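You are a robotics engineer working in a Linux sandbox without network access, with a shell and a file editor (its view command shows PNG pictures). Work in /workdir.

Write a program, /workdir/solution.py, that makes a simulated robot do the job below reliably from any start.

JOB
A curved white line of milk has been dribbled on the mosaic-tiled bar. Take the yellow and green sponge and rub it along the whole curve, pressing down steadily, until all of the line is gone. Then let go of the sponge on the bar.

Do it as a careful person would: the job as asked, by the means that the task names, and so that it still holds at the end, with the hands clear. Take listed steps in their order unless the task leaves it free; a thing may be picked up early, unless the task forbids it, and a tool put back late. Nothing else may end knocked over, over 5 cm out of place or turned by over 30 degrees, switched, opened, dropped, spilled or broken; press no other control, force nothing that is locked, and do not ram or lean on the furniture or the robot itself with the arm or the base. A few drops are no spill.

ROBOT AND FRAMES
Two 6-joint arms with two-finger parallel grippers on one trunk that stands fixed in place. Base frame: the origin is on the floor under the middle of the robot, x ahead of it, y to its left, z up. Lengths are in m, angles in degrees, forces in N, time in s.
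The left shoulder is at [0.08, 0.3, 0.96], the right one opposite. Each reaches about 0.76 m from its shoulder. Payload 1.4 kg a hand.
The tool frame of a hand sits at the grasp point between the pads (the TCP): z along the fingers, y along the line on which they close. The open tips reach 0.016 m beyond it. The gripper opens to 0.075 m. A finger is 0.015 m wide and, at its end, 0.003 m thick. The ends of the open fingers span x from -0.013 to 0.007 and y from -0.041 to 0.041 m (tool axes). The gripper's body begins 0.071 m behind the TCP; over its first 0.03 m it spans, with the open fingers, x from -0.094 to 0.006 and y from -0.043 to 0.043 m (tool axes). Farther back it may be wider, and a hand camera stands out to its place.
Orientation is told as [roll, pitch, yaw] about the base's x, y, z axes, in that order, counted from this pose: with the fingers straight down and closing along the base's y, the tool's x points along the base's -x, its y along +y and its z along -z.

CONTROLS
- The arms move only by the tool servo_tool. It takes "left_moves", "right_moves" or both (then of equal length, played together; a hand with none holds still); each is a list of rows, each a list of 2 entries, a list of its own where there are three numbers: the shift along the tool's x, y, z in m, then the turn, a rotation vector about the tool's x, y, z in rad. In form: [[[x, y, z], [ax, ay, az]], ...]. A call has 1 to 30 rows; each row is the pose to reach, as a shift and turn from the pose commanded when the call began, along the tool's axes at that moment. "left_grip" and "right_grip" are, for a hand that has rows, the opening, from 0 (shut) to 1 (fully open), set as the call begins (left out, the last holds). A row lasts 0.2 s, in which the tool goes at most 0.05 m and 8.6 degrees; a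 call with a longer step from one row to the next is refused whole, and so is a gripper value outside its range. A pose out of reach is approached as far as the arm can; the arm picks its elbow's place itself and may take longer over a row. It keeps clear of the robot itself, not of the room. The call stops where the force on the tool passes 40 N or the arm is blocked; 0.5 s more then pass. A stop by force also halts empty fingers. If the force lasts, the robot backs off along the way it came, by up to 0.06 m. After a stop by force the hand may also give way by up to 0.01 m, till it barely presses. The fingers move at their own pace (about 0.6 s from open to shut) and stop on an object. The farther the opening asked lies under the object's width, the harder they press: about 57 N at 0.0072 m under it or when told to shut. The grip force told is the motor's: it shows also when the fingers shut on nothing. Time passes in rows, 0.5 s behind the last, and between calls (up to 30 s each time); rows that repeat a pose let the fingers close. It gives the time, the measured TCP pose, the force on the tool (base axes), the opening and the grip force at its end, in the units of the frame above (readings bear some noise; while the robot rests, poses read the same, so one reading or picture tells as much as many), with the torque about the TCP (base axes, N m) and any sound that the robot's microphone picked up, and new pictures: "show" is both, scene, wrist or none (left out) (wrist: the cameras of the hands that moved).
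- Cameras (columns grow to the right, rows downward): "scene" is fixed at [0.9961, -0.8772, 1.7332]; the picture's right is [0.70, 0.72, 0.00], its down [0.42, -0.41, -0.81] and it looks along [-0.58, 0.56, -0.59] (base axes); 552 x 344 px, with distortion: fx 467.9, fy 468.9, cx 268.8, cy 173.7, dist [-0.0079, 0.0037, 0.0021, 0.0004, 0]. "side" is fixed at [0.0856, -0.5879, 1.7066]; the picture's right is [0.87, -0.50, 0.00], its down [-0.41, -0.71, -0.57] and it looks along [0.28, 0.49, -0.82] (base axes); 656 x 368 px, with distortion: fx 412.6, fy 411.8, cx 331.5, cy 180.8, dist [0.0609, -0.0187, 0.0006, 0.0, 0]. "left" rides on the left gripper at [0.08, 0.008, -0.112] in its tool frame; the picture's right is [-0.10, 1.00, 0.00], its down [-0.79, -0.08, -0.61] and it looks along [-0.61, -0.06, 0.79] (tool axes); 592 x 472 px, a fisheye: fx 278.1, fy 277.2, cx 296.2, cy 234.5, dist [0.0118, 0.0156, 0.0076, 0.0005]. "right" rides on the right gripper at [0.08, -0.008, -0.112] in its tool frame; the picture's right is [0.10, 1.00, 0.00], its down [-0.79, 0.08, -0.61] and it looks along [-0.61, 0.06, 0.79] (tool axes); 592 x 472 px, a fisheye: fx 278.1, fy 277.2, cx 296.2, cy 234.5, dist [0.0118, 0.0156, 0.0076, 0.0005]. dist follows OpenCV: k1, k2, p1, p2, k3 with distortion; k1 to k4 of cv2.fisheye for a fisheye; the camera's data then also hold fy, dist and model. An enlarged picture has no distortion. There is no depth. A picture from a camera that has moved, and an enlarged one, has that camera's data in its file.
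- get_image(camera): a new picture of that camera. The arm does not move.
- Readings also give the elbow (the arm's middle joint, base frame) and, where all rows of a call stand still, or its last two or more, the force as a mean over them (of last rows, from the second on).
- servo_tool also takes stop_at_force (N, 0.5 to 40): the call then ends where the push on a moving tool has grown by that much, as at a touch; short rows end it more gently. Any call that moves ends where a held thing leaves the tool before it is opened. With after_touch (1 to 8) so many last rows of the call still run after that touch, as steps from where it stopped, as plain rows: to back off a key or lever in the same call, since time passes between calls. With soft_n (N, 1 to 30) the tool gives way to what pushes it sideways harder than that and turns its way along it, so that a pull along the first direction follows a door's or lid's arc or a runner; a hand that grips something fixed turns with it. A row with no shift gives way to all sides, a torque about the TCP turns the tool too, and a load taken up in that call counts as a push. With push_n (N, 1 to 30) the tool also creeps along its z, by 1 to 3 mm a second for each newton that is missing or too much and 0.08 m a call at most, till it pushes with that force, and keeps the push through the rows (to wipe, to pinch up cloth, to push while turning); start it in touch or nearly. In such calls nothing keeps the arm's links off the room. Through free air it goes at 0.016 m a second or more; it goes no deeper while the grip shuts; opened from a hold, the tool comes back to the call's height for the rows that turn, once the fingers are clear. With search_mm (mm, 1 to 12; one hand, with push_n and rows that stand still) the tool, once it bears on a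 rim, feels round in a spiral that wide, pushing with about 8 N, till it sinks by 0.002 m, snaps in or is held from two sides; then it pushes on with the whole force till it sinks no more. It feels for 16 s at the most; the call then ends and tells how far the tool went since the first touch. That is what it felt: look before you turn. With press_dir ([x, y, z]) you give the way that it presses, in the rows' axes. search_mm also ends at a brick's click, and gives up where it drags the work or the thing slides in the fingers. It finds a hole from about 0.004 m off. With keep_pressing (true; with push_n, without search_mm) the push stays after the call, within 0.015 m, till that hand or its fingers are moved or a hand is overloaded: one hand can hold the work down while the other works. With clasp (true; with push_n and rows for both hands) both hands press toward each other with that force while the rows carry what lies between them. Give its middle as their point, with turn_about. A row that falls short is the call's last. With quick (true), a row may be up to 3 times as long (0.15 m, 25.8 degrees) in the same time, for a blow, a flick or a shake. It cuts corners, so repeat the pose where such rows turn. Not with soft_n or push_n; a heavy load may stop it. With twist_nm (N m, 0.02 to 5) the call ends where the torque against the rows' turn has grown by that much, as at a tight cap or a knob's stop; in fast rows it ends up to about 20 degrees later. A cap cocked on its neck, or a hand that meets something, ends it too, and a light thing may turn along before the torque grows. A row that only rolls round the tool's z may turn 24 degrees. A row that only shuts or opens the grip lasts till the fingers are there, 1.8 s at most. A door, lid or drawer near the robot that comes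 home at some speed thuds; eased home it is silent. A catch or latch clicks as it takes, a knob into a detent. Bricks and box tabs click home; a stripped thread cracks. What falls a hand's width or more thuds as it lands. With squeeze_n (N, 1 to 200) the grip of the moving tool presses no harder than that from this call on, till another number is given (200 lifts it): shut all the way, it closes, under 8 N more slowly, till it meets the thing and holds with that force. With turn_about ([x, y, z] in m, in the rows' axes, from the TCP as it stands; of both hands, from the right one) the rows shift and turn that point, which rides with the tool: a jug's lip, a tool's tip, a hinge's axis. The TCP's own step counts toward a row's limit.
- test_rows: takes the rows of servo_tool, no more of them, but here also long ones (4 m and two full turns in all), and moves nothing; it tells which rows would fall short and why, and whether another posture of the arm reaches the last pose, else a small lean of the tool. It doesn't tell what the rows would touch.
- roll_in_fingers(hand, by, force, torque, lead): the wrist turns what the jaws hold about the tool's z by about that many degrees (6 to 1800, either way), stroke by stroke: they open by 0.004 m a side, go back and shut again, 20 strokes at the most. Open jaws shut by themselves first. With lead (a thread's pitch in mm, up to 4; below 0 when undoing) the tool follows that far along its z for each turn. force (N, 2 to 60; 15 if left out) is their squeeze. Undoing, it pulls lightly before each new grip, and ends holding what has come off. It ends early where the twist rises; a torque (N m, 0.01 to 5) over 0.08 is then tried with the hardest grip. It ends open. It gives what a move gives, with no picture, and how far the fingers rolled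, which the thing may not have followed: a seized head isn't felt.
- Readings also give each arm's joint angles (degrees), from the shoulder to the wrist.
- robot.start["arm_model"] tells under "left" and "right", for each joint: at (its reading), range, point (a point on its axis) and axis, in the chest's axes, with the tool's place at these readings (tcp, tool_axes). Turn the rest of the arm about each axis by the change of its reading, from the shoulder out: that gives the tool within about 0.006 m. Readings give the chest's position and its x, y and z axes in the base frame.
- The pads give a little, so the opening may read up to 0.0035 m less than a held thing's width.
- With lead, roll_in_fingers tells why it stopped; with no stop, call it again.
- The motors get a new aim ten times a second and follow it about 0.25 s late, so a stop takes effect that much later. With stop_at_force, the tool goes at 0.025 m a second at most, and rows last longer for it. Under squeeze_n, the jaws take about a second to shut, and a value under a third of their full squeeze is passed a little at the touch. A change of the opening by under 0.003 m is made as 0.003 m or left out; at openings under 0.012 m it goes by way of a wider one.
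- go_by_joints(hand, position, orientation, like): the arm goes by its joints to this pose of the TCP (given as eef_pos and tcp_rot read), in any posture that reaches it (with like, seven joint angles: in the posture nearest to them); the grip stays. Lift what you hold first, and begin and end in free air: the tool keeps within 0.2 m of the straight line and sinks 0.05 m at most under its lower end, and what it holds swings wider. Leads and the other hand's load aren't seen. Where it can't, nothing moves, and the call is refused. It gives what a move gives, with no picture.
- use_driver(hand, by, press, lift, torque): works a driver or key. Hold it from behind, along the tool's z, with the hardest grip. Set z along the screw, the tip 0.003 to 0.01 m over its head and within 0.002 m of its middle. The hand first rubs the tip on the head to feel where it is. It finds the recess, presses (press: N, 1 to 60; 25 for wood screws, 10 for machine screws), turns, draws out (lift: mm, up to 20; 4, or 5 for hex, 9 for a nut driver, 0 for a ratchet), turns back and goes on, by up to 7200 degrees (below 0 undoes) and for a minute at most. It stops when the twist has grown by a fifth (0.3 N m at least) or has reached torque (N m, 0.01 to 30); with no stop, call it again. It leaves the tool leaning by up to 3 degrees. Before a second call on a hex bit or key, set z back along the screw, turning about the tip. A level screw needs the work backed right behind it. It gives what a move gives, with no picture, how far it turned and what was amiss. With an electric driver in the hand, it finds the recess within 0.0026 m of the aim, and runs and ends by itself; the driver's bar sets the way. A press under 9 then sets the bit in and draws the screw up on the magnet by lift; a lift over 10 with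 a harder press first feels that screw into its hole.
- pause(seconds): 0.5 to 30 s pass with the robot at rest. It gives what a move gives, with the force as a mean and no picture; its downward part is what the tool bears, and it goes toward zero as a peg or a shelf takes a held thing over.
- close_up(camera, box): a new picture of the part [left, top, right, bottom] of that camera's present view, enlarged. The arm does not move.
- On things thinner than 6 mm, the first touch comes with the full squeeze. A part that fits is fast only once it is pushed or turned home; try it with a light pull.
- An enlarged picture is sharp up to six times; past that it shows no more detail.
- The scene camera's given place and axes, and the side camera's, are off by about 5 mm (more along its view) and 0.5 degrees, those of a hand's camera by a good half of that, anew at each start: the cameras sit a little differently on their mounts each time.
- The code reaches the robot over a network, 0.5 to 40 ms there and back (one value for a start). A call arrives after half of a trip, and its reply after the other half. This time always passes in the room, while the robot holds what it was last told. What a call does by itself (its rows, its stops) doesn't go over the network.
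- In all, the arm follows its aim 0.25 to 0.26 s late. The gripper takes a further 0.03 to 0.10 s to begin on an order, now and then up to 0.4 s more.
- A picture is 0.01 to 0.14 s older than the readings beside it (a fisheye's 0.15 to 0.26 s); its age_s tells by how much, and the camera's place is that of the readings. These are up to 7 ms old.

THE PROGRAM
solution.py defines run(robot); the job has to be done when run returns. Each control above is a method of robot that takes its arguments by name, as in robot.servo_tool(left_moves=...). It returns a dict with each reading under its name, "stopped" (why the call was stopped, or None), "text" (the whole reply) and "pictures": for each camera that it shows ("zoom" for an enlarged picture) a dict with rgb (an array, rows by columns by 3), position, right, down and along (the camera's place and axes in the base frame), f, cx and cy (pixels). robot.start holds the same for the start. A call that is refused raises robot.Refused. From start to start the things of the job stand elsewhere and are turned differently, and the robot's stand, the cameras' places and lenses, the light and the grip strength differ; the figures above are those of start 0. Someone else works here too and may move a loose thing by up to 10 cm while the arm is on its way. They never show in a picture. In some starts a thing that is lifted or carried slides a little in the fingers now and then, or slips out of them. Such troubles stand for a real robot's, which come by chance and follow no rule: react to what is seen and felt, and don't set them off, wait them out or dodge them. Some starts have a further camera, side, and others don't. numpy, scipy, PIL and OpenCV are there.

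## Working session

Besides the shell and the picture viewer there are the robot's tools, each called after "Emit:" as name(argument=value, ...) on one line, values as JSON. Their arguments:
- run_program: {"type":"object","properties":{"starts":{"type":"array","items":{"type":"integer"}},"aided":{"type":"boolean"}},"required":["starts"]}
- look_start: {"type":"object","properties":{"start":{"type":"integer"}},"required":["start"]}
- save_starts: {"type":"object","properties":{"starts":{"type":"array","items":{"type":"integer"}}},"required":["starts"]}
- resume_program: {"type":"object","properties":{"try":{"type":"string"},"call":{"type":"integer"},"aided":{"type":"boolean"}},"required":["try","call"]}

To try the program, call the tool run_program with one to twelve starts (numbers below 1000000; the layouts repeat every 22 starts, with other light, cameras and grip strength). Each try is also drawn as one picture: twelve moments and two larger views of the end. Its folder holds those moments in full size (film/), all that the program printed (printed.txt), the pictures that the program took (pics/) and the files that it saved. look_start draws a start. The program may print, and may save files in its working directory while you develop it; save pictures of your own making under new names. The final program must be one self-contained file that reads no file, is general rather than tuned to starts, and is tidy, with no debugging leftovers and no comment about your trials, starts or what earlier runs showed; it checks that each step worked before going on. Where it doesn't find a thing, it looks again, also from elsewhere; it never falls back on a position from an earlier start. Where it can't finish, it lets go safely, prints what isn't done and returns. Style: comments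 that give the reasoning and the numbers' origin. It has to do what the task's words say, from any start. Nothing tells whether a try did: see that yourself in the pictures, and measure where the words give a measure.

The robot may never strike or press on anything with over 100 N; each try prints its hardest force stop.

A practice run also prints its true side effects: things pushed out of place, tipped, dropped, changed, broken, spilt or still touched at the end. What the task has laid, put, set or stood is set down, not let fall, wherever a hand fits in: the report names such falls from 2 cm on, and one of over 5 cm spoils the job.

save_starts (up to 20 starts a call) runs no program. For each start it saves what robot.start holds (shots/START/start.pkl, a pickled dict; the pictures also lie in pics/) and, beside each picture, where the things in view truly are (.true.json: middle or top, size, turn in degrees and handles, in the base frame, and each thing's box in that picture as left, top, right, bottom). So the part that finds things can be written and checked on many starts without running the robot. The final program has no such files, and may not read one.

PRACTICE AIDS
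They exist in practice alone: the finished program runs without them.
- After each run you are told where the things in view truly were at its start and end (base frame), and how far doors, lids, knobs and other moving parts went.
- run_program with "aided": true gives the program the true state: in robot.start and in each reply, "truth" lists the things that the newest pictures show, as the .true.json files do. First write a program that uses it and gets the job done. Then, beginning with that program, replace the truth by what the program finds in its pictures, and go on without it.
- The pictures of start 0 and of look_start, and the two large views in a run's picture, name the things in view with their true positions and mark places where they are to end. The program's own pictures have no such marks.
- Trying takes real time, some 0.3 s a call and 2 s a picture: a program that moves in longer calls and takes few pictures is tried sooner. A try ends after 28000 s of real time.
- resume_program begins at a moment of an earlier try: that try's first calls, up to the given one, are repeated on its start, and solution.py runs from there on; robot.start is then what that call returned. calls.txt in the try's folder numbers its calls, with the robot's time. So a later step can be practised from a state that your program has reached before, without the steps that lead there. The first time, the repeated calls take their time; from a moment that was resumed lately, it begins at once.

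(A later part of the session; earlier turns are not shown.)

View /workdir/v/a.png

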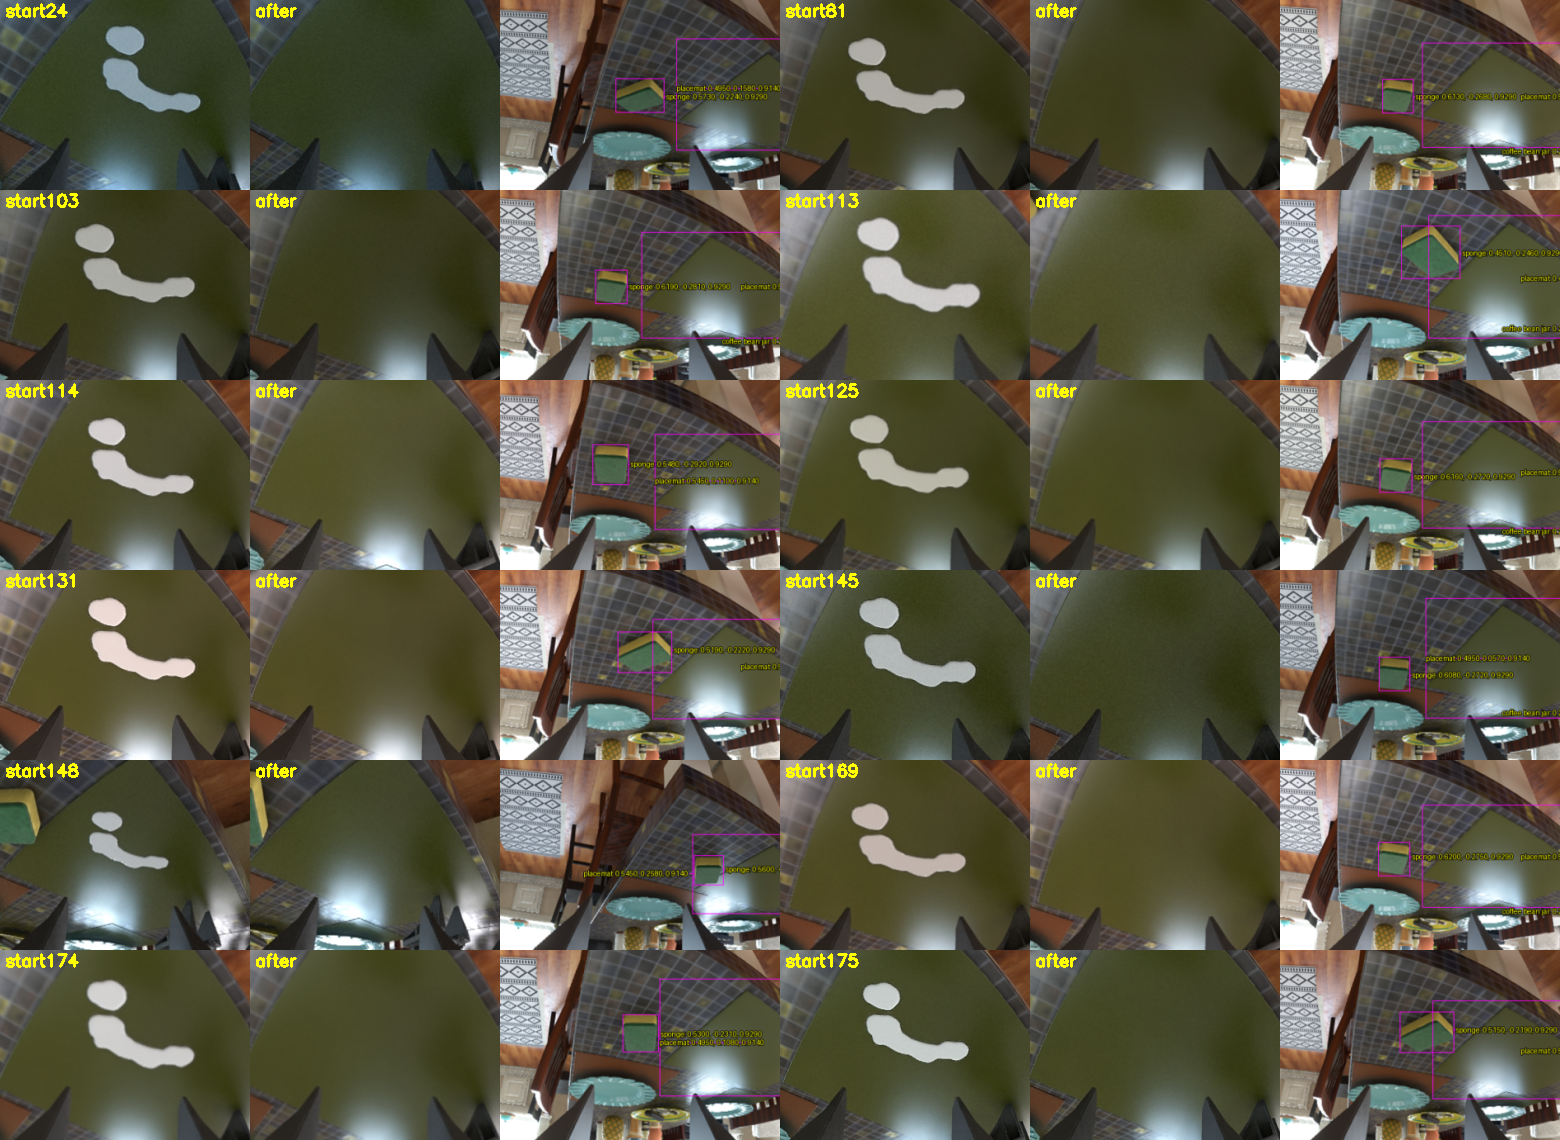

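```bash
cd /workdir && cmp solution.py final_b.py && echo same && wc -l solution.py && sed -n 1,420p solution.py
```

```text
same
1106 solution.py
"""Wipe a curved line of milk off the bar with the sponge, then put the sponge down.

The milk lies on a loose placemat, so one hand pins the mat while the other rubs.
The arms are soft and their readings are degrees off, so every hand picture is
first levelled on the bar's tile grid, and the strokes allow for the arm's give.
"""
import copy
import re

import cv2
import numpy as np
from scipy import ndimage, optimize
from scipy.sparse import csgraph
from scipy.spatial.transform import Rotation, Slerp

# Measured sizes of the bar and the things, in m. Their places are found by sight.
BAR_Z = 0.913                 # top of the tiles
MAT_Z = BAR_Z + 0.003         # top of a placemat
TILE = 0.025                  # pitch of the mosaic
SPONGE = np.array([0.09, 0.06])
SPONGE_TOP = BAR_Z + 0.032
PAD = 0.008                   # the green scouring layer on top of the yellow foam
CORNER = 0.007                # radius of the sponge's corners
WORK_AREA = ((0.6, 0.0), 0.5)     # middle and half side of the square that the hands can reach

# The gripper and the arm's links, from the data sheet and robot.start["arm_model"].
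TIP = 0.016                   # fingertips beyond the TCP
TIP_DROP = 0.017              # a leaning fingertip's lowest corner below the TCP
CAMERA = np.array([0.08, 0.0, -0.112])              # tool axes
MOUNT_ERRORS = np.arange(-0.012, 0.012, 0.0002)     # four times the camera mount's stated play
TURRET = {"left": np.array([0.06, 0.3, 0.96]), "right": np.array([0.06, -0.3, 0.96])}
SHOULDER, UPPER_ARM, FOREARM, WRIST = 0.02, 0.264, 0.2523, 0.0738
WRIST_TO_TCP = np.array([0.0433, 0.0, 0.1666])      # tool axes
FOREARM_KINK = np.radians(13.8)                     # elbow reading of the straight arm
# Degrees: turret, shoulder, elbow bend, wrist pitch, wrist yaw, roll. They lie a few
# degrees inside the true ends, and keep the elbow from locking straight.
JOINT_LOW = np.radians([-140, -80, 14, -85, -80, -113])
JOINT_HIGH = np.radians([140, 110, 150, 85, 80, 113])
STIFFNESS = np.array([80, 80, 80, 10, 10, 10])      # N m / rad, from the give under load

# Handling.
TIP_GAP = 0.012               # tips over the bar at the grip. Past mid-height the foam rolls out of
                              # the fingers; much lower, they would scrape when it is pressed flat.
GRIP_Z = BAR_Z + TIP_GAP + TIP_DROP
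HOVER = 0.052                 # above the grip: the tips pass 0.03 m over the sponge
CARRY = 0.018                 # low, so that a sponge that slips out has nowhere to fall
SQUEEZE = 12                  # N; beds the fingers in the foam without folding it
RUB_FORCE = 7.5               # N, a light hand's weight; the joints' friction takes up to 3 N of it
FRICTION = 0.7                # of the sponge on the bar or the mat
SLIDE_FORCE = 4               # N; makes the fingertips dent the pad enough to turn the sponge
PIN_FORCE = 12                # N; well over the drag of the sponge on the mat
LEANS = np.radians([20, 25, 30, 35, 40, 45])        # past 45 the hand camera nears the bar
LANES = (0, 0, 0.012, -0.012, 0, 0)                 # m beside the line, one per stroke

UP = np.array([0.0, 0.0, 1.0])
FINGERS_DOWN = np.diag([-1.0, 1.0, -1.0])


class Unfinished(Exception):
    """The job cannot go on; the message says why."""


# ---------------------------------------------------------------- kinematics

def at(xy, z):
    return np.array([xy[0], xy[1], z])


def heading(angle):
    return np.array([np.cos(angle), np.sin(angle), 0.0])


def skew(angle):
    """An angle between two lines, which have no front and back: within a quarter turn."""
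    return (angle + np.pi / 2) % np.pi - np.pi / 2


def turn(rotvec):
    return Rotation.from_rotvec(rotvec).as_matrix()


def attitude(yaw, lean):
    """Tool axes with the fingers leaning towards `yaw`; they still close level."""
    return turn(yaw * UP) @ turn([0, -lean, 0]) @ FINGERS_DOWN


def bearing(side, point):
    """Direction from an arm's turret to a point."""
    return np.arctan2(point[1] - TURRET[side][1], point[0] - TURRET[side][0])


def forward(side, q):
    """TCP pose for joint angles (rad, in the order of JOINT_LOW)."""
    out = heading(q[0])
    angles = np.cumsum([q[1], q[2], q[3] + FOREARM_KINK])
    links = [np.sin(a) * out + np.cos(a) * UP for a in angles]
    wrist = TURRET[side] + SHOULDER * out + np.dot([UPPER_ARM, FOREARM, WRIST], links)
    axes = Rotation.from_euler("ZY", [q[0], angles[2]]) * Rotation.from_euler("XZ", [-q[4], q[5]])
    return wrist + axes.apply(WRIST_TO_TCP), axes.as_matrix()


def inverse(side, position, axes):
    """Joint angles (elbow up) for a TCP pose; beyond the arm's reach the elbow is straight."""
    wrist = position - axes @ WRIST_TO_TCP - TURRET[side]
    turret = np.arctan2(wrist[1], wrist[0])
    local = turn(-turret * UP) @ axes
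    pitch = np.arctan2(local[0, 2], local[2, 2]) % (2 * np.pi)
    out = np.hypot(wrist[0], wrist[1]) - SHOULDER - WRIST * np.sin(pitch)
    up = wrist[2] - WRIST * np.cos(pitch)
    cosine = np.clip((out ** 2 + up ** 2 - UPPER_ARM ** 2 - FOREARM ** 2) / (2 * UPPER_ARM * FOREARM), -1, 1)
    bend = np.arccos(cosine)
    shoulder = np.arctan2(out, up) - np.arctan2(FOREARM * np.sin(bend), UPPER_ARM + FOREARM * cosine)
    return np.array([turret, shoulder, bend, pitch - shoulder - bend - FOREARM_KINK,
                     np.arcsin(local[1, 2]), np.arctan2(local[1, 0], local[1, 1])])


def reachable(side, position, axes):
    q = inverse(side, position, axes)
    return bool(np.all(q >= JOINT_LOW) and np.all(q <= JOINT_HIGH))


def pulled_in(side, position, axes):
    """The position, drawn towards the turret as far as the arm's reach demands."""
    inward = -heading(bearing(side, position))
    for short in np.arange(0, 0.15, 0.003):
        if reachable(side, position + short * inward, axes):
            return position + short * inward
    return position


def loaded(side, position, axes, force, drop):
    """The command under which the soft joints come to rest at this pose while `force`
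    acts on the tool, `drop` below the TCP. A command that merely lies deeper would
    also shove sideways, with half of the force."""
    q = inverse(side, position, axes)
    contact = axes.T @ (-drop * UP)
    moved = [forward(side, q + step) for step in 1e-5 * np.vstack([np.zeros(6), np.eye(6)])]
    points = np.array([p + a @ contact for p, a in moved])
    torques = (points[1:] - points[0]) / 1e-5 @ force
    return forward(side, np.clip(q - torques / STIFFNESS, JOINT_LOW, JOINT_HIGH))


def route(side, start, goal):
    """Poses along the straight line between two poses. Yaw and lean change evenly,
    so a held thing stays level; stretches beyond the joints' ends are bridged in
    joint space, because the controller ends a call at the first row out of reach."""
    ends = [Rotation.from_matrix(axes @ FINGERS_DOWN).as_euler("xyz") for _, axes in (start, goal)]
    # The roll cannot pass the turret's side, so yaw is counted from the bearing.
    for angles, (position, _) in zip(ends, (start, goal)):
        away = bearing(side, position)
        angles[2] = away + (angles[2] - away + np.pi) % (2 * np.pi) - np.pi
    count = int(np.ceil(max(np.linalg.norm(goal[0] - start[0]) / 0.01,
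                            np.abs(ends[1] - ends[0]).max() / 0.04, 1)))
    shares = np.linspace(0, 1, count + 1)
    poses = [(start[0] + s * (goal[0] - start[0]),
              Rotation.from_euler("xyz", ends[0] + s * (ends[1] - ends[0])).as_matrix() @ FINGERS_DOWN)
             for s in shares]
    known = [i for i, pose in enumerate(poses) if i in (0, count) or reachable(side, *pose)]
    joints = np.transpose([inverse(side, *poses[i]) for i in known])
    for i in set(range(count)) - set(known):
        poses[i] = forward(side, [np.interp(i, known, angles) for angles in joints])
    return poses[1:]


# ---------------------------------------------------------------- cameras

class View:
    """A picture, with its colour channels scaled by `gains`, together with its camera."""

    def __init__(self, picture, gains):
        self.rgb = np.clip(picture["rgb"] * gains, 0, 255).astype(np.uint8)
        self.position = np.array(picture["position"], float)
        self.axes = np.array([picture[key] for key in ("right", "down", "along")], float)
        self.focal = np.array([picture["f"], picture.get("fy", picture["f"])])
        self.centre = np.array([picture["cx"], picture["cy"]])
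        self.dist = np.array(picture.get("dist", np.zeros(5)), float)
        self.fisheye = picture.get("model") == "fisheye"
        self.free = np.ones(self.rgb.shape[:2], np.uint8)    # pixels that show the room
        if self.fisheye:
            self.free &= self.rgb.max(axis=2) > 0
            rows, columns = np.indices(self.free.shape)
            self.free &= np.hypot(columns - self.centre[0], rows - self.centre[1]) < 1.1 * self.focal[0]

    def project(self, points):
        x, y, z = np.moveaxis((points - self.position) @ self.axes.T, -1, 0)
        k = self.dist
        if self.fisheye:
            radius = np.hypot(x, y) + 1e-12
            angle = np.arctan2(radius, z)
            scale = angle * np.polyval([k[3], k[2], k[1], k[0], 1], angle ** 2) / radius
            plane = [x * scale, y * scale]
        else:
            x, y = x / np.maximum(z, 1e-3), y / np.maximum(z, 1e-3)
            r2 = np.minimum(x * x + y * y, 2)    # the polynomial folds back far outside the picture
            scale = np.polyval([k[4], k[1], k[0], 1], r2)
            plane = [x * scale + 2 * k[2] * x * y + k[3] * (r2 + 2 * x * x),
                     y * scale + 2 * k[3] * x * y + k[2] * (r2 + 2 * y * y)]
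        return np.stack(plane, axis=-1) * self.focal + self.centre

    def rays(self, pixels):
        """Unit rays of a fisheye's pixels in the base frame."""
        plane = (pixels - self.centre) / self.focal
        radius = np.linalg.norm(plane, axis=1, keepdims=True) + 1e-12
        angle = radius
        for _ in range(6):
            angle = radius / np.polyval(np.append(self.dist[3::-1], 1), angle ** 2)
        return np.hstack([plane / radius * np.sin(angle), np.cos(angle)]) @ self.axes

    def corrected(self, tilt, rise, pivot):
        """The same picture with its camera turned about a point and raised."""
        view = copy.copy(self)
        view.axes = self.axes @ tilt.T
        view.position = pivot + tilt @ (self.position - pivot) + rise * UP
        return view

    def finger_edges(self, position, axes, width):
        """For each finger, how sharp an edge shows if it is sought MOUNT_ERRORS beside its
        due place. Its face towards the camera lies at x = 0.007; 0.03 m behind the TCP it
        is 0.014 m thick and tapers by 0.42."""
        z, error = np.meshgrid(np.linspace(-0.045, -0.015, 30), MOUNT_ERRORS, indexing="ij")
        sharpness = []
        for side in (-1, 1):
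            y = side * (width / 2 + 0.014 - 0.42 * (z + 0.03)) + error
            pixels = self.project(position + np.dstack([np.full_like(z, 0.007), y, z]) @ axes.T)
            strip = np.log(cv2.remap(self.rgb, pixels.astype(np.float32), None, cv2.INTER_LINEAR) + 15.0)
            slope = np.linalg.norm(ndimage.gaussian_filter1d(strip, 3, axis=1, order=1), axis=2)
            sharpness.append(np.sqrt(slope).mean(axis=0))    # the root favours unbroken edges
        return np.array(sharpness)

    def hide_hand(self, position, axes, width):
        """Mask out the fingers and the gripper's body (data sheet, grown by 4 mm)."""
        half = width / 2
        parts = [[(x, s * y, z) for x, y, z in [(0.011, half - 0.004, 0.02), (0.011, half + 0.008, 0.02),
                                                (-0.017, half - 0.004, 0.02), (0.011, half + 0.03, -0.05),
                                                (0.011, half - 0.004, -0.071), (-0.06, half - 0.004, -0.05)]]
                 for s in (-1, 1)]
        parts.append([(x, y, z) for x in (-0.094, 0.011) for y in (-0.06, 0.06) for z in (-0.065, -0.2)])
        for corners in map(np.array, parts):
            # Straight edges bend in a fisheye, so they are projected point by point.
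            edges = np.linspace(corners[:, None], corners[None], 6).reshape(-1, 3)
            outline = cv2.convexHull(self.project(position + edges @ axes.T).astype(np.int32))
            cv2.fillConvexPoly(self.free, outline, 0)


class Camera:
    """One of the robot's cameras, freed of its colour cast."""

    def __init__(self, robot, name):
        self.robot, self.name = robot, name
        self.gains = white_balance(robot.start["pictures"][name]["rgb"])
        self.first = View(robot.start["pictures"][name], self.gains)

    def view(self):
        return View(self.robot.get_image(camera=self.name)["pictures"][self.name], self.gains)


class Map:
    """What a view shows of a level plane, redrawn as a square seen from above."""

    def __init__(self, view, z, middle, half, cell):
        self.view, self.z, self.cell = view, z, cell
        self.origin = np.array(middle[:2]) - half
        steps = np.arange(int(2 * half / cell)) * cell
        self.xy = np.stack(np.meshgrid(steps, steps), axis=-1) + self.origin
        pixels = view.project(np.dstack([self.xy, np.full(self.xy.shape[:2], z)])).astype(np.float32)
        self.rgb = cv2.remap(view.rgb, pixels, None, cv2.INTER_LINEAR,
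                             borderMode=cv2.BORDER_REPLICATE).astype(np.float32)
        self.seen = cv2.remap(view.free, pixels, None, cv2.INTER_NEAREST) > 0

    def blur(self, image, metres):
        return cv2.GaussianBlur(image.astype(np.float32), (0, 0), metres / self.cell)

    def morph(self, image, operation, metres):
        size = 2 * int(round(metres / self.cell / 2)) + 1
        disc = cv2.getStructuringElement(cv2.MORPH_ELLIPSE, (size, size))
        if image.dtype == bool:
            return cv2.morphologyEx(image.astype(np.uint8), operation, disc) > 0
        return cv2.morphologyEx(image, operation, disc)

    def patches(self, mask, smallest, largest=np.inf):
        """The mask's connected parts whose area (m^2) lies between the bounds."""
        labels, _ = ndimage.label(mask)
        areas = np.bincount(labels.ravel()) * self.cell ** 2
        return [labels == i for i in range(1, len(areas)) if smallest <= areas[i] <= largest]

    def cells(self, xy):
        return (np.asarray(xy) - self.origin) / self.cell

    def distance(self, points):
        """Each cell's distance (m) from the nearest of the points."""
        empty = np.ones(self.seen.shape, bool)
        columns, rows = np.clip(self.cells(points).round().astype(int), 0, len(empty) - 1).T
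        empty[rows, columns] = False
        return ndimage.distance_transform_edt(empty) * self.cell


def colour_ratios(rgb):
    """log(green / red) and log(green / blue): colour without brightness."""
    red, green, blue = np.moveaxis(np.log(cv2.GaussianBlur(rgb.astype(np.float32), (0, 0), 1) + 5), -1, 0)
    return green - red, green - blue


def white_balance(rgb):
    """Gains that turn the commonest near-grey of a picture grey: it belongs to the robot
    and the tiles. A cast of a quarter would make milk cream and tiles olive. No gain is
    under 1, so that overexposed white stays white."""
    usable = (rgb.min(axis=2) > 25) & (rgb.max(axis=2) < 245)
    levels = np.linspace(-0.4, 0.4, 81)
    counts = np.histogram2d(*(ratio[usable] for ratio in colour_ratios(rgb)), len(levels), [[-0.405, 0.405]] * 2)[0]
    # Shading scatters a surface's colour by about 0.05; small casts are the likelier ones.
    likely = np.exp(-0.5 * (levels / 0.25) ** 2)
    score = ndimage.gaussian_filter(counts, 5, mode="constant") * np.outer(likely, likely)
    over_red, over_blue = levels[list(np.unravel_index(score.argmax(), score.shape))]
    gains = np.exp([over_red, 0, over_blue])
    return gains / gains.min()


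def is_tiled(rgb):
    """The mosaic is dark grey; floor, chairs, mats and sponge are coloured, the rug is light."""
    over_red, over_blue = colour_ratios(rgb)
    grey = (np.abs(over_red) < 0.2) & (np.abs(over_blue) < 0.3) & (rgb.min(axis=2) < 170)
    return ndimage.minimum_filter(grey, 7)


def edge_tilt(view, mask):
    """The turn that puts a hand camera right, by the edges in the mask, or None. The
    tile joints and most other edges in the room run along the base's axes, so the plane
    through the camera and an edge must contain one of the three."""
    grey = np.log(cv2.GaussianBlur(view.rgb.mean(axis=2).astype(np.float32), (0, 0), 0.9) + 15)
    gx, gy = cv2.Scharr(grey, -1, 1, 0) / 32, cv2.Scharr(grey, -1, 0, 1) / 32
    xx, xy, yy = (cv2.GaussianBlur(product, (0, 0), 2) for product in (gx * gx, gx * gy, gy * gy))
    strength = np.hypot(xx - yy, 2 * xy)
    rows, columns = np.nonzero((strength > 0.75 * (xx + yy)) & (strength > 0.007 ** 2) & mask
                               & (cv2.erode(view.free, np.ones((9, 9), np.uint8), borderValue=0) > 0))
    if len(rows) < 1500:
        return None
    across = 0.5 * np.arctan2(2 * xy, xx - yy)[rows, columns]
    pixels, step = np.column_stack([columns, rows]), np.column_stack([-np.sin(across), np.cos(across)])
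    normals = np.cross(view.rays(pixels - step / 2), view.rays(pixels + step / 2))
    normals /= np.linalg.norm(normals, axis=1, keepdims=True)
    # An edge seen end on fits its axis whatever its direction in the picture.
    lever = np.sqrt(np.maximum(1 - view.rays(pixels) ** 2, 0.1))
    tilt, each = np.eye(3), np.arange(len(rows))
    # The tolerance shrinks from the readings' worst error to the edges' own scatter.
    for tolerance in np.radians(np.geomspace(7, 1.2, 30)):
        turned = normals @ tilt.T
        family = np.abs(turned / lever).argmin(axis=1)
        miss = turned[each, family] / lever[each, family]
        slope = np.cross(turned, np.eye(3)[family]) / lever[each, family, None]
        weighted = slope * np.exp(-0.5 * (miss / tolerance) ** 2)[:, None]
        tilt = turn(-1.5 * np.linalg.solve(weighted.T @ slope + np.eye(3), weighted.T @ miss)) @ tilt
    return tilt if Rotation.from_matrix(tilt).magnitude() < np.radians(12) else None


def grid_fit(view, doubt):
    """Refine a nearly level view until the joints lie on a grid of the tiles' pitch.
    Returns the joints' coherence (0 to 1), the extra turn and the camera's extra height.
    A narrow strip of tiles cannot tell height from tilt, so a rise of `doubt` (m) has to
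    pay for itself with 2.7 times the coherence, as does a turn of 8 degrees."""
    height = view.position[2] - BAR_Z
    # The room shows best above the fingers, about 0.3 rad over the picture's middle.
    ray = view.axes[2] - 0.3 * view.axes[1]
    middle = view.position + ray * height / max(-ray[2], 0.5)
    plane = Map(view, BAR_Z, middle, np.clip(1.5 * height, 0.15, 0.3), 0.001)
    grey = plane.blur(np.log(plane.rgb.mean(axis=2) + 15), 0.0015)
    usable = plane.morph(plane.seen, cv2.MORPH_ERODE, 0.008) & is_tiled(plane.rgb)
    families = []
    for axis in (0, 1):
        # Joints are bright ridges; the cap keeps a few strong edges from outvoting them.
        ridge = -cv2.Sobel(grey, -1, 2 - 2 * axis, 2 * axis) / 4
        crest = usable & (ridge > 0.003) & (ridge == ndimage.maximum_filter1d(ridge, 9, axis=1 - axis))
        rays = np.column_stack([plane.xy[crest] - view.position[:2], np.full(crest.sum(), -height)])
        families.append((rays, np.minimum(ridge[crest], 0.015)))

    def coherence(change):
        """change: a turn in degrees and a rise in units of 2 mm."""
        tilt, total = turn(np.radians(change[:3])), 0
        for axis, (rays, weights) in enumerate(families):
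            turned = rays @ tilt.T
            place = turned[:, axis] / -turned[:, 2] * (height + 0.002 * change[3])
            # The 3 keeps less than 0.2 m of joints, which would fit any grid, from counting.
            total += abs(weights @ np.exp(2j * np.pi * place / TILE)) / (weights.sum() + 3)
        return total / 2

    def cost(change):
        return -np.log(coherence(change) + 1e-3) + np.sum((change / [8, 8, 8, doubt / 0.002]) ** 2)

    start = min((np.array([0, 0, 0, rise]) for rise in np.arange(-10, 10.1, 0.5)), key=cost)
    best = optimize.minimize(cost, start, method="Nelder-Mead", options=dict(
        initial_simplex=np.vstack([start, start + 0.5 * np.eye(4)]), xatol=0.02, fatol=1e-4)).x
    return coherence(best), turn(np.radians(best[:3])), 0.002 * best[3]


# ---------------------------------------------------------------- finding things

def pad_patches(plane):
    """Candidates for the sponge's green pad. Olive mats lack its excess over red, turquoise
    plates that over blue. Both ratios are 0.4 from above, but at a slant the sheen takes
    more than half of that, so several pairs of levels are tried."""
    over_red, over_blue = colour_ratios(plane.rgb)
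    for red, blue in ((0.06, 0.06), (0.1, 0.1), (0.15, 0.06), (0.15, 0.15), (0.21, 0.21)):
        green = plane.morph((over_red > red) & (over_blue > blue) & plane.seen, cv2.MORPH_CLOSE, 0.005)
        green = plane.morph(green, cv2.MORPH_OPEN, 0.008)
        yield from map(ndimage.binary_fill_holes, plane.patches(green, 0.45 * SPONGE.prod(), 2.5 * SPONGE.prod()))


def near_pad(plane, reach):
    """Cells within `reach` of the pad's deep green."""
    green = plane.morph(np.minimum(*colour_ratios(plane.rgb)) > 0.24, cv2.MORPH_OPEN, 0.006)
    return plane.morph(green & plane.seen, cv2.MORPH_DILATE, 2 * reach)


def find_sponge(view, middle, half, by_size=False):
    """(middle of the top, yaw of the long side) of the sponge lying green side up, or
    None. From close by, its known size tells its distance better than the bar's plane."""
    plane = Map(view, SPONGE_TOP, middle, half, max(0.001, half / 200))
    clear = plane.morph(plane.seen, cv2.MORPH_ERODE, 0.004)
    foot, height = view.position[:2], view.position[2] - SPONGE_TOP
    angles = np.radians(np.arange(0, 360, 10))
    extent = np.abs(np.column_stack([np.cos(angles), np.sin(angles)])) @ (SPONGE / 2 - CORNER) + CORNER
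```

```bash
cd /workdir && sed -n 420,800p solution.py
```

```text
    extent = np.abs(np.column_stack([np.cos(angles), np.sin(angles)])) @ (SPONGE / 2 - CORNER) + CORNER

    def gaps(guess, outline):
        """How far each point lies outside the pad's silhouette for a guess (x, y, yaw,
        scale): the rounded top plus the lower rim, which seems shifted to the camera.
        The divisor undoes the map's stretching of edges that are seen at a slant."""
        normals = np.column_stack([np.cos(angles + guess[2]), np.sin(angles + guess[2])])
        top = normals @ (guess[:2] - foot) + guess[3] * extent
        support = np.maximum(top, top * height / (height + PAD))
        return (((outline - foot) @ normals.T - support) / np.hypot(1, support / height)).max(axis=1)

    found = []
    for patch in pad_patches(plane):
        outline = plane.xy[patch & ~ndimage.binary_erosion(patch) & clear]
        if len(outline) * plane.cell < SPONGE.sum():     # less than half of the rim shows
            continue
        fit = min((optimize.least_squares(gaps, [*plane.xy[patch].mean(axis=0), yaw, 1], args=(outline,),
                                          loss="cauchy", f_scale=0.001, x_scale=[1, 1, 25, 25])
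                   for yaw in np.radians([0, 45, 90, 135])), key=lambda result: result.cost)
        scatter = np.percentile(np.abs(fit.fun), 75)
        if scatter < 0.003 and abs(fit.x[3] - 1) < 0.2:
            found.append((scatter + 0.01 * abs(fit.x[3] - 1), fit.x))
    if not found:
        return None
    x, y, yaw, scale = min(found, key=lambda item: item[0])[1]
    top = np.array([x, y, SPONGE_TOP])
    return (view.position + (top - view.position) / scale if by_size else top), yaw


def white_patches(plane):
    """Mask of what looks like milk: colourless, brighter than its surroundings, narrower
    than 0.06 m and sharply outlined. Glare fades out softly, joints are too thin, and
    white things below the bar show against the reddish floor."""
    white = plane.morph(plane.blur(plane.rgb.min(axis=2), 0.001), cv2.MORPH_OPEN, 0.009)
    over = white - plane.morph(white, cv2.MORPH_OPEN, 0.06)
    step = plane.morph(white, cv2.MORPH_GRADIENT, 0.008)
    over_red, over_blue = colour_ratios(plane.rgb)
    colourless = np.maximum(np.abs(over_red), np.abs(over_blue)) < 0.16
    near_floor = plane.morph((over_red < -0.25) & plane.seen, cv2.MORPH_DILATE, 0.016)
    inside = plane.morph(plane.seen, cv2.MORPH_ERODE, 0.006)
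    mask = np.zeros(white.shape, bool)
    # Sheen lifts the ground unevenly, so every level is tried for an outline.
    for level in range(90, 250, 10):
        for patch in plane.patches((white > level) & (over > 10) & plane.seen, 1.2e-4, 0.02):
            rim = patch & ~ndimage.binary_erosion(patch)
            contrast = np.median(over[patch])
            if (contrast > 25 and inside[rim].mean() > 0.7 and colourless[patch].mean() > 0.7
                    and near_floor[rim].mean() < 0.15 and np.percentile(step[rim], 15) > max(0.55 * contrast, 20)):
                mask |= patch
    return mask


def agreed_milk(views):
    """Points of the milk, or None. Only what lies on the bar falls on the same place
    in different views; white arm links, furniture below and highlights do not."""
    planes = [Map(view, MAT_Z, *WORK_AREA, 0.002) for view in views]
    plane, masks = planes[0], [white_patches(plane) for plane in planes]
    # The cameras disagree by up to 0.015 m; the same growth joins stray drops to the line.
    votes = sum(plane.morph(mask, cv2.MORPH_DILATE, 0.03).astype(int) for mask in masks)
    white = np.sum(masks, axis=0)
    regions = plane.patches(votes >= 2, 0.003)
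    if not regions:
        return None
    return plane.xy[max(regions, key=lambda region: white[region].sum()) & (white > 0)]


def milk_near(view, rough, within):
    """Points of the white patches that lie around the points `rough`, or None."""
    plane = Map(view, MAT_Z, rough.mean(axis=0), np.ptp(rough, axis=0).max() / 2 + within + 0.06, 0.0015)
    close = plane.distance(rough) < within
    patches = [patch for patch in plane.patches(white_patches(plane), 1e-4) if close[patch].any()]
    return plane.xy[np.any(patches, axis=0)] if patches else None


def mat_outline(views, milk):
    """Convex outline of the olive placemat under the milk, or None if there is none.
    Glare bleaches parts of it, but other parts in each view."""
    points = []
    for view in views:
        plane = Map(view, MAT_Z, milk.mean(axis=0), 0.4, 0.003)
        over_red, over_blue = colour_ratios(plane.rgb)
        # The sponge's shaded side looks olive too, and a yellow tile must not bridge to anything.
        olive = (np.abs(over_red - 0.03) < 0.14) & (over_blue > 0.27) & plane.seen & ~near_pad(plane, 0.05)
        olive = plane.morph(olive, cv2.MORPH_OPEN, 1.3 * TILE)
        close = plane.distance(milk) < 0.03
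        points += [plane.xy[patch] for patch in plane.patches(olive, 0.004) if close[patch].any()]
    return cv2.convexHull(np.vstack(points).astype(np.float32)) if points else None


def depth_inside(outline, point):
    return cv2.pointPolygonTest(outline, (float(point[0]), float(point[1])), True)


def milk_left(view, milk):
    """Points of what is left around the wiped line, or None. On the plain mat even a thin
    film shows by its sharp rim, which a band-pass of a few mm brings out while it ignores
    the sheen; on the tiles the joints would pass for such rims."""
    plane = Map(view, MAT_Z, milk.mean(axis=0), np.ptp(milk, axis=0).max() / 2 + 0.08, 0.001)
    distance, left = plane.distance(milk), white_patches(plane)
    mat = mat_outline([view], milk)
    if mat is not None:
        on_mat = cv2.fillConvexPoly(np.zeros(left.shape, np.uint8), plane.cells(mat).astype(np.int32), 1) > 0
        # The mat's edge is a rim too, so only the line itself is followed right up to it.
        plain = plane.morph(on_mat, cv2.MORPH_ERODE, 0.04) | (on_mat & (distance < 0.006))
        plain &= plane.morph(plane.seen, cv2.MORPH_ERODE, 0.016) & ~near_pad(plane, 0.012)
        white = plane.rgb.min(axis=2)
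        rim = plane.blur(white, 0.0015) - plane.blur(white, 0.004)
        left |= plain & (rim > 6)    # grey levels; grain and sheen stay under 5
    specks = plane.patches(left & (distance < 0.06), 1.2e-5)
    return plane.xy[np.any(specks, axis=0)] if specks else None


def centre_line(points):
    """Evenly spaced points from end to end of a curved band, run out 0.015 m past both
    ends so that the sponge passes right over them."""
    points = np.unique(np.round(points / 0.004), axis=0) * 0.004
    gaps = np.linalg.norm(points[:, None] - points, axis=2)
    # Long hops cost extra, so ways follow the band and only jump the gaps between drops.
    graph = gaps * np.where(gaps < 0.01, 1, 1 + gaps / 0.05)
    end = csgraph.dijkstra(graph, indices=0).argmax()
    along = csgraph.dijkstra(graph, indices=end)
    slices = (along / 0.015).astype(int)
    knots = np.array([points[slices == i].mean(axis=0) for i in np.unique(slices)])
    if len(knots) < 3:       # a lone speck: rub across it
        knots = points.mean(axis=0) + np.outer([-1, 0, 1], [0, 0.01])
    knots[1:-1] = (knots[:-2] + 2 * knots[1:-1] + knots[2:]) / 4
    ends = [tip + 0.015 * (tip - inner) / np.linalg.norm(tip - inner)
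            for tip, inner in ((knots[0], knots[2]), (knots[-1], knots[-3]))]
    knots = np.vstack([ends[0], knots, ends[1]])
    length = np.append(0, np.cumsum(np.linalg.norm(np.diff(knots, axis=0), axis=1)))
    steps = np.linspace(0, length[-1], int(length[-1] / 0.006) + 2)
    return np.column_stack([np.interp(steps, length, column) for column in knots.T])


# ---------------------------------------------------------------- arms

class Arm:
    """One arm. Poses are (position, axes). Rows count from the commanded pose, which
    the robot does not report, so it is tracked here."""

    def __init__(self, robot, side):
        self.robot, self.side = robot, side
        self.outward = np.sign(TURRET[side][1])  # its own side, along y
        self.other = None                        # the other arm
        self.tilt, self.rise = np.eye(3), 0.0    # true pose less read pose, from the tiles
        self.doubt = 0.05                        # in the rise; see grid_fit
        self.note(robot.start)
        self.command = self.read
        self.camera = Camera(robot, side)
        self.finger_edges = self.camera.first.finger_edges(*self.read, self.width)

    def note(self, reply):
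        angles = reply[f"{self.side}_tcp_rot"]
        self.read = (np.array(reply[f"{self.side}_eef_pos"]),
                     Rotation.from_euler("xyz", angles, degrees=True).as_matrix() @ FINGERS_DOWN)
        self.force = np.array(reply[f"{self.side}_ft_force"])
        self.width = reply[f"{self.side}_grip_width"]

    @property
    def pose(self):
        """Best knowledge of where the tool truly is."""
        return self.read[0] + self.rise * UP, self.tilt @ self.read[1]

    def as_read(self, position, axes):
        return position - self.rise * UP, self.tilt.T @ axes

    def play(self, poses, grip=None, **options):
        """Command one row per pose; True if the call ran to its end."""
        origin, axes = self.command
        options[f"{self.side}_moves"] = [
            [(axes.T @ (p - origin)).tolist(), Rotation.from_matrix(axes.T @ a).as_rotvec().tolist()]
            for p, a in poses]
        if grip is not None:
            options[f"{self.side}_grip"] = grip
        reply = self.robot.servo_tool(**options)
        self.note(reply)
        self.other.note(reply)
        short = re.search(r"out of reach.*?row (\d+)", reply["text"])
        if reply["stopped"]:
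            # The robot then takes the measured pose for its command, for the resting arm too.
            self.command, self.other.command = self.read, self.other.read
        elif short:
            # The call ended at that row. In free air the readings tell how much of it was
            # reached; a pressing tool rests 0.04 m or more from its command.
            row = poses[int(short[1]) - 1]
            self.command = row if np.linalg.norm(row[0] - self.read[0]) > 0.03 else self.read
        else:
            self.command = poses[-1]
        return not (short or reply["stopped"])

    def follow(self, poses, speed):
        """Run through closely spaced poses at `speed` (m/s). A row lasts 0.2 s and may
        turn 8.6 degrees; 0.12 rad stays under that. A call takes 30 rows."""
        poses = [self.command] + list(poses)
        places = np.array([p for p, _ in poses])
        turns = Rotation.from_matrix([a for _, a in poses])
        cost = np.maximum(np.linalg.norm(np.diff(places, axis=0), axis=1) / (0.2 * speed),
                          (turns[:-1].inv() * turns[1:]).magnitude() / 0.12)
        clock = np.append(0, np.cumsum(cost + 1e-6))
        ticks = np.linspace(0, clock[-1], int(np.ceil(clock[-1])) + 1)[1:]
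        rows = list(zip(np.transpose([np.interp(ticks, clock, c) for c in places.T]),
                        Slerp(clock, turns)(ticks).as_matrix()))
        return all(self.play(rows[i:i + 30]) for i in range(0, len(rows), 30))

    def command_for(self, position, axes, force=np.zeros(3), drop=TIP_DROP):
        """The command for a true pose, with `force` acting `drop` below the TCP."""
        position, axes = self.as_read(position, axes)
        position = pulled_in(self.side, position, axes)
        return loaded(self.side, position, axes, force, drop) if force.any() else (position, axes)

    def move(self, position, axes, speed=0.15, force=np.zeros(3)):
        """Go to a true pose: through free air, or with `force` acting on the fingertips."""
        return self.follow(route(self.side, self.command, self.command_for(position, axes, force)), speed)

    def nudge(self, position, axes, speed=0.05):
        """A short move that also makes up for how far the tool now rests off its command."""
        position, axes = self.as_read(position, axes)
        goal = self.command[0] + position - self.read[0], axes @ self.read[1].T @ self.command[1]
        return self.follow(route(self.side, self.command, goal), speed)

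    def can_reach(self, position, axes):
        return reachable(self.side, *self.as_read(position, axes))

    def set_grip(self, opening, **options):
        self.play([self.command] * 2, grip=opening, **options)

    def settle(self):
        """The soft joints creep a few mm after a call; this reads them at rest."""
        self.note(self.robot.pause(seconds=0.5))

    def picture(self):
        """The hand camera's view at rest, in read coordinates, with the hand masked out."""
        self.settle()
        view = self.camera.view()
        # The camera may sit 0.003 m aside, half of the play between the jaws and the sponge.
        # The fingers show by how much; the backgrounds of many pictures average out.
        self.finger_edges += view.finger_edges(*self.read, self.width)
        view.position -= MOUNT_ERRORS[self.finger_edges.argmax(axis=1)].mean() * self.read[1][:, 1]
        view.hide_hand(*self.read, self.width)
        return view

    def look(self):
        """A view that is levelled on the room and the tiles; this also renews what is
        known of the tool's true tilt and height."""
        view, tcp = self.picture(), self.read[0]

        def refine(tilt, rise):
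            trial = view.corrected(tilt, rise, tcp)
            coherence, extra, higher = grid_fit(trial, self.doubt)
            tilt = extra @ tilt
            return coherence, tilt, trial.position[2] + higher - view.corrected(tilt, 0, tcp).position[2]

        # A chair's slanted back can mislead the room's edges, a small patch of tiles
        # their own, and the last tilt changes with the posture: the grid picks the best.
        guesses = [edge_tilt(view, True), edge_tilt(view, is_tiled(view.rgb)), self.tilt]
        fits = [refine(guess, self.rise) for guess in guesses if guess is not None]
        coherence, tilt, rise = refine(*max(fits, key=lambda fit: fit[0])[1:])
        if coherence > 0.25:     # chance alone gives about 0.1
            self.tilt, self.rise, self.doubt = tilt, rise, 0.02
        return view.corrected(self.tilt, self.rise, tcp)

    def park(self):
        """Up on its own side, with the bar's near half in view above the fingers."""
        position, axes = self.pose
        if position[2] < 1.0:    # may start beside the bar and below its top
            self.move(at(position, 1.0), axes)
        self.move(np.array([0.33, 0.3 * self.outward, 1.15]), attitude(-0.3 * self.outward, 0.68))

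    def look_at(self, point, height=0.2, swing=0.0):
        """Look as steeply as the arm can, which shows the least glare. The point comes
        0.25 rad past the fingers' lean, in the middle of the picture's free part."""
        yaw = bearing(self.side, point) + swing
        for lean in np.radians(np.arange(15, 50, 3)):
            axes = attitude(yaw, lean)
            camera = at(point, BAR_Z + height) - height * np.tan(lean + 0.25) * heading(yaw)
            if self.can_reach(camera - axes @ CAMERA, axes):
                break
        self.move(camera - axes @ CAMERA, axes)
        return self.look()


# ---------------------------------------------------------------- the job

def hand_pose(middle, z, yaw, lean):
    """The tool pose that has the held sponge's middle over a point. Leaning fingers bite
    ahead of the TCP; a steep lean means a far line, where a grip further back adds reach."""
    ahead = np.interp(lean, LEANS[[0, -1]], [0.004, 0.014])
    return at(middle, z) - ahead * heading(yaw), attitude(yaw, lean)


def tip_pose(point, yaw, lean):
    axes = attitude(yaw, lean)
    return point - TIP * axes[:, 2], axes


def backed_off(position, axes, height=HOVER):
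    """Back along the fingers until the tool is that much higher."""
    return position + axes[:, 2] * height / axes[2, 2], axes


class Job:
    def __init__(self, robot):
        self.cameras = [Camera(robot, name) for name in ("scene", "side") if name in robot.start["pictures"]]
        self.arms = [Arm(robot, side) for side in ("right", "left")]
        self.wiper, self.holder = self.arms
        self.wiper.other, self.holder.other = self.holder, self.wiper
        self.views = []          # of the whole bar, from the parked hands and the fixed cameras
        self.rough = None        # points of the milk, good to about 0.015 m
        self.mat = None          # outline of the placemat as the wiper sees it
        self.pinned = None       # the holder's pose while it holds the mat
        self.lean = None         # of the fingers in the sponge, while it is held
        self.grip_height = None  # of the TCP over the held sponge's underside
        self.rest = None         # where the sponge is put down: (middle, yaw)

    # ------------------------------------------------------------ looking

    def survey(self):
        """Find the milk and the sponge roughly, and share out the work between the hands."""
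        for arm in self.arms:
            arm.park()
        # The parked arms may hide the bar from a fixed camera that saw it at the start.
        self.views = [arm.look() for arm in self.arms] + [camera.first for camera in self.cameras]
        self.rough = agreed_milk(self.views)
        for arm in self.arms:
            if self.rough is None:
                self.views.append(arm.look_at(WORK_AREA[0], height=0.28))
                arm.park()
                self.rough = agreed_milk(self.views)
        if self.rough is None:
            raise Unfinished("no milk was found")
        sponge = self.search_sponge(self.views)
        # The holder needs the side where the mat has room beside the milk. If that is
        # either side, the hand nearer to the sponge wipes.
        mat = mat_outline(self.views, self.rough)
        off_centre = 0 if mat is None else self.rough[:, 1].mean() - (mat[..., 1].min() + mat[..., 1].max()) / 2
        wiping_side = off_centre if abs(off_centre) > 0.05 else sponge[0][1]
        self.holder, self.wiper = sorted(self.arms, key=lambda arm: arm.outward * wiping_side)
        return sponge

    def search_sponge(self, views=()):
        """The sponge from the given views, else from new ones from several places."""
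        def all_views():
            yield from views
            self.wiper.park()
            yield self.wiper.look()
            yield from (camera.view() for camera in self.cameras)
            for arm in [self.wiper] if self.pinned else self.arms:
                for place in ((0.62, 0.3), (0.42, 0.3), (0.55, 0.0)):
                    yield arm.look_at(np.array(place) * [1, arm.outward], height=0.25)
                arm.park()

        for view in all_views():
            sponge = find_sponge(view, *WORK_AREA)
            if sponge is not None:
                return sponge
        raise Unfinished("the sponge was not found lying flat on the bar")

    def see_milk(self, arm):
        """The milk and the mat's outline from close by, in this arm's own coordinates."""
        for height, swing, within in ((0.2, 0, 0.03), (0.24, 0.35, 0.13), (0.26, -0.35, 0.13)):
            view = arm.look_at(self.rough.mean(axis=0), height, swing)
            milk = milk_near(view, self.rough, within)
            # The rough outline is blown up by the cameras' disagreement, about 0.02 m.
            if milk is not None and np.ptp(milk, axis=0).max() > np.ptp(self.rough, axis=0).max() - 0.035:
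                self.rough = milk
                break
        return self.rough, mat_outline([view] + self.views, self.rough)

    # ------------------------------------------------------------ the sponge

    def in_reach(self, position, axes, spare=0.0):
        """Can the wiper come down to this pose from above, even if it lay `spare` farther?"""
        position = position + spare * heading(bearing(self.wiper.side, position))
        return all(self.wiper.can_reach(*pose) for pose in (
            (position, axes), (position + CARRY * UP, axes), backed_off(position, axes)))

    def wiping_lean(self, line):
        """The least lean of the fingers with which the sponge reaches the whole line."""
        yaw = bearing(self.wiper.side, line.mean(axis=0))
        return next((lean for lean in LEANS if all(
            self.in_reach(*hand_pose(point, GRIP_Z, yaw, lean)) for point in line)), LEANS[-1])
```

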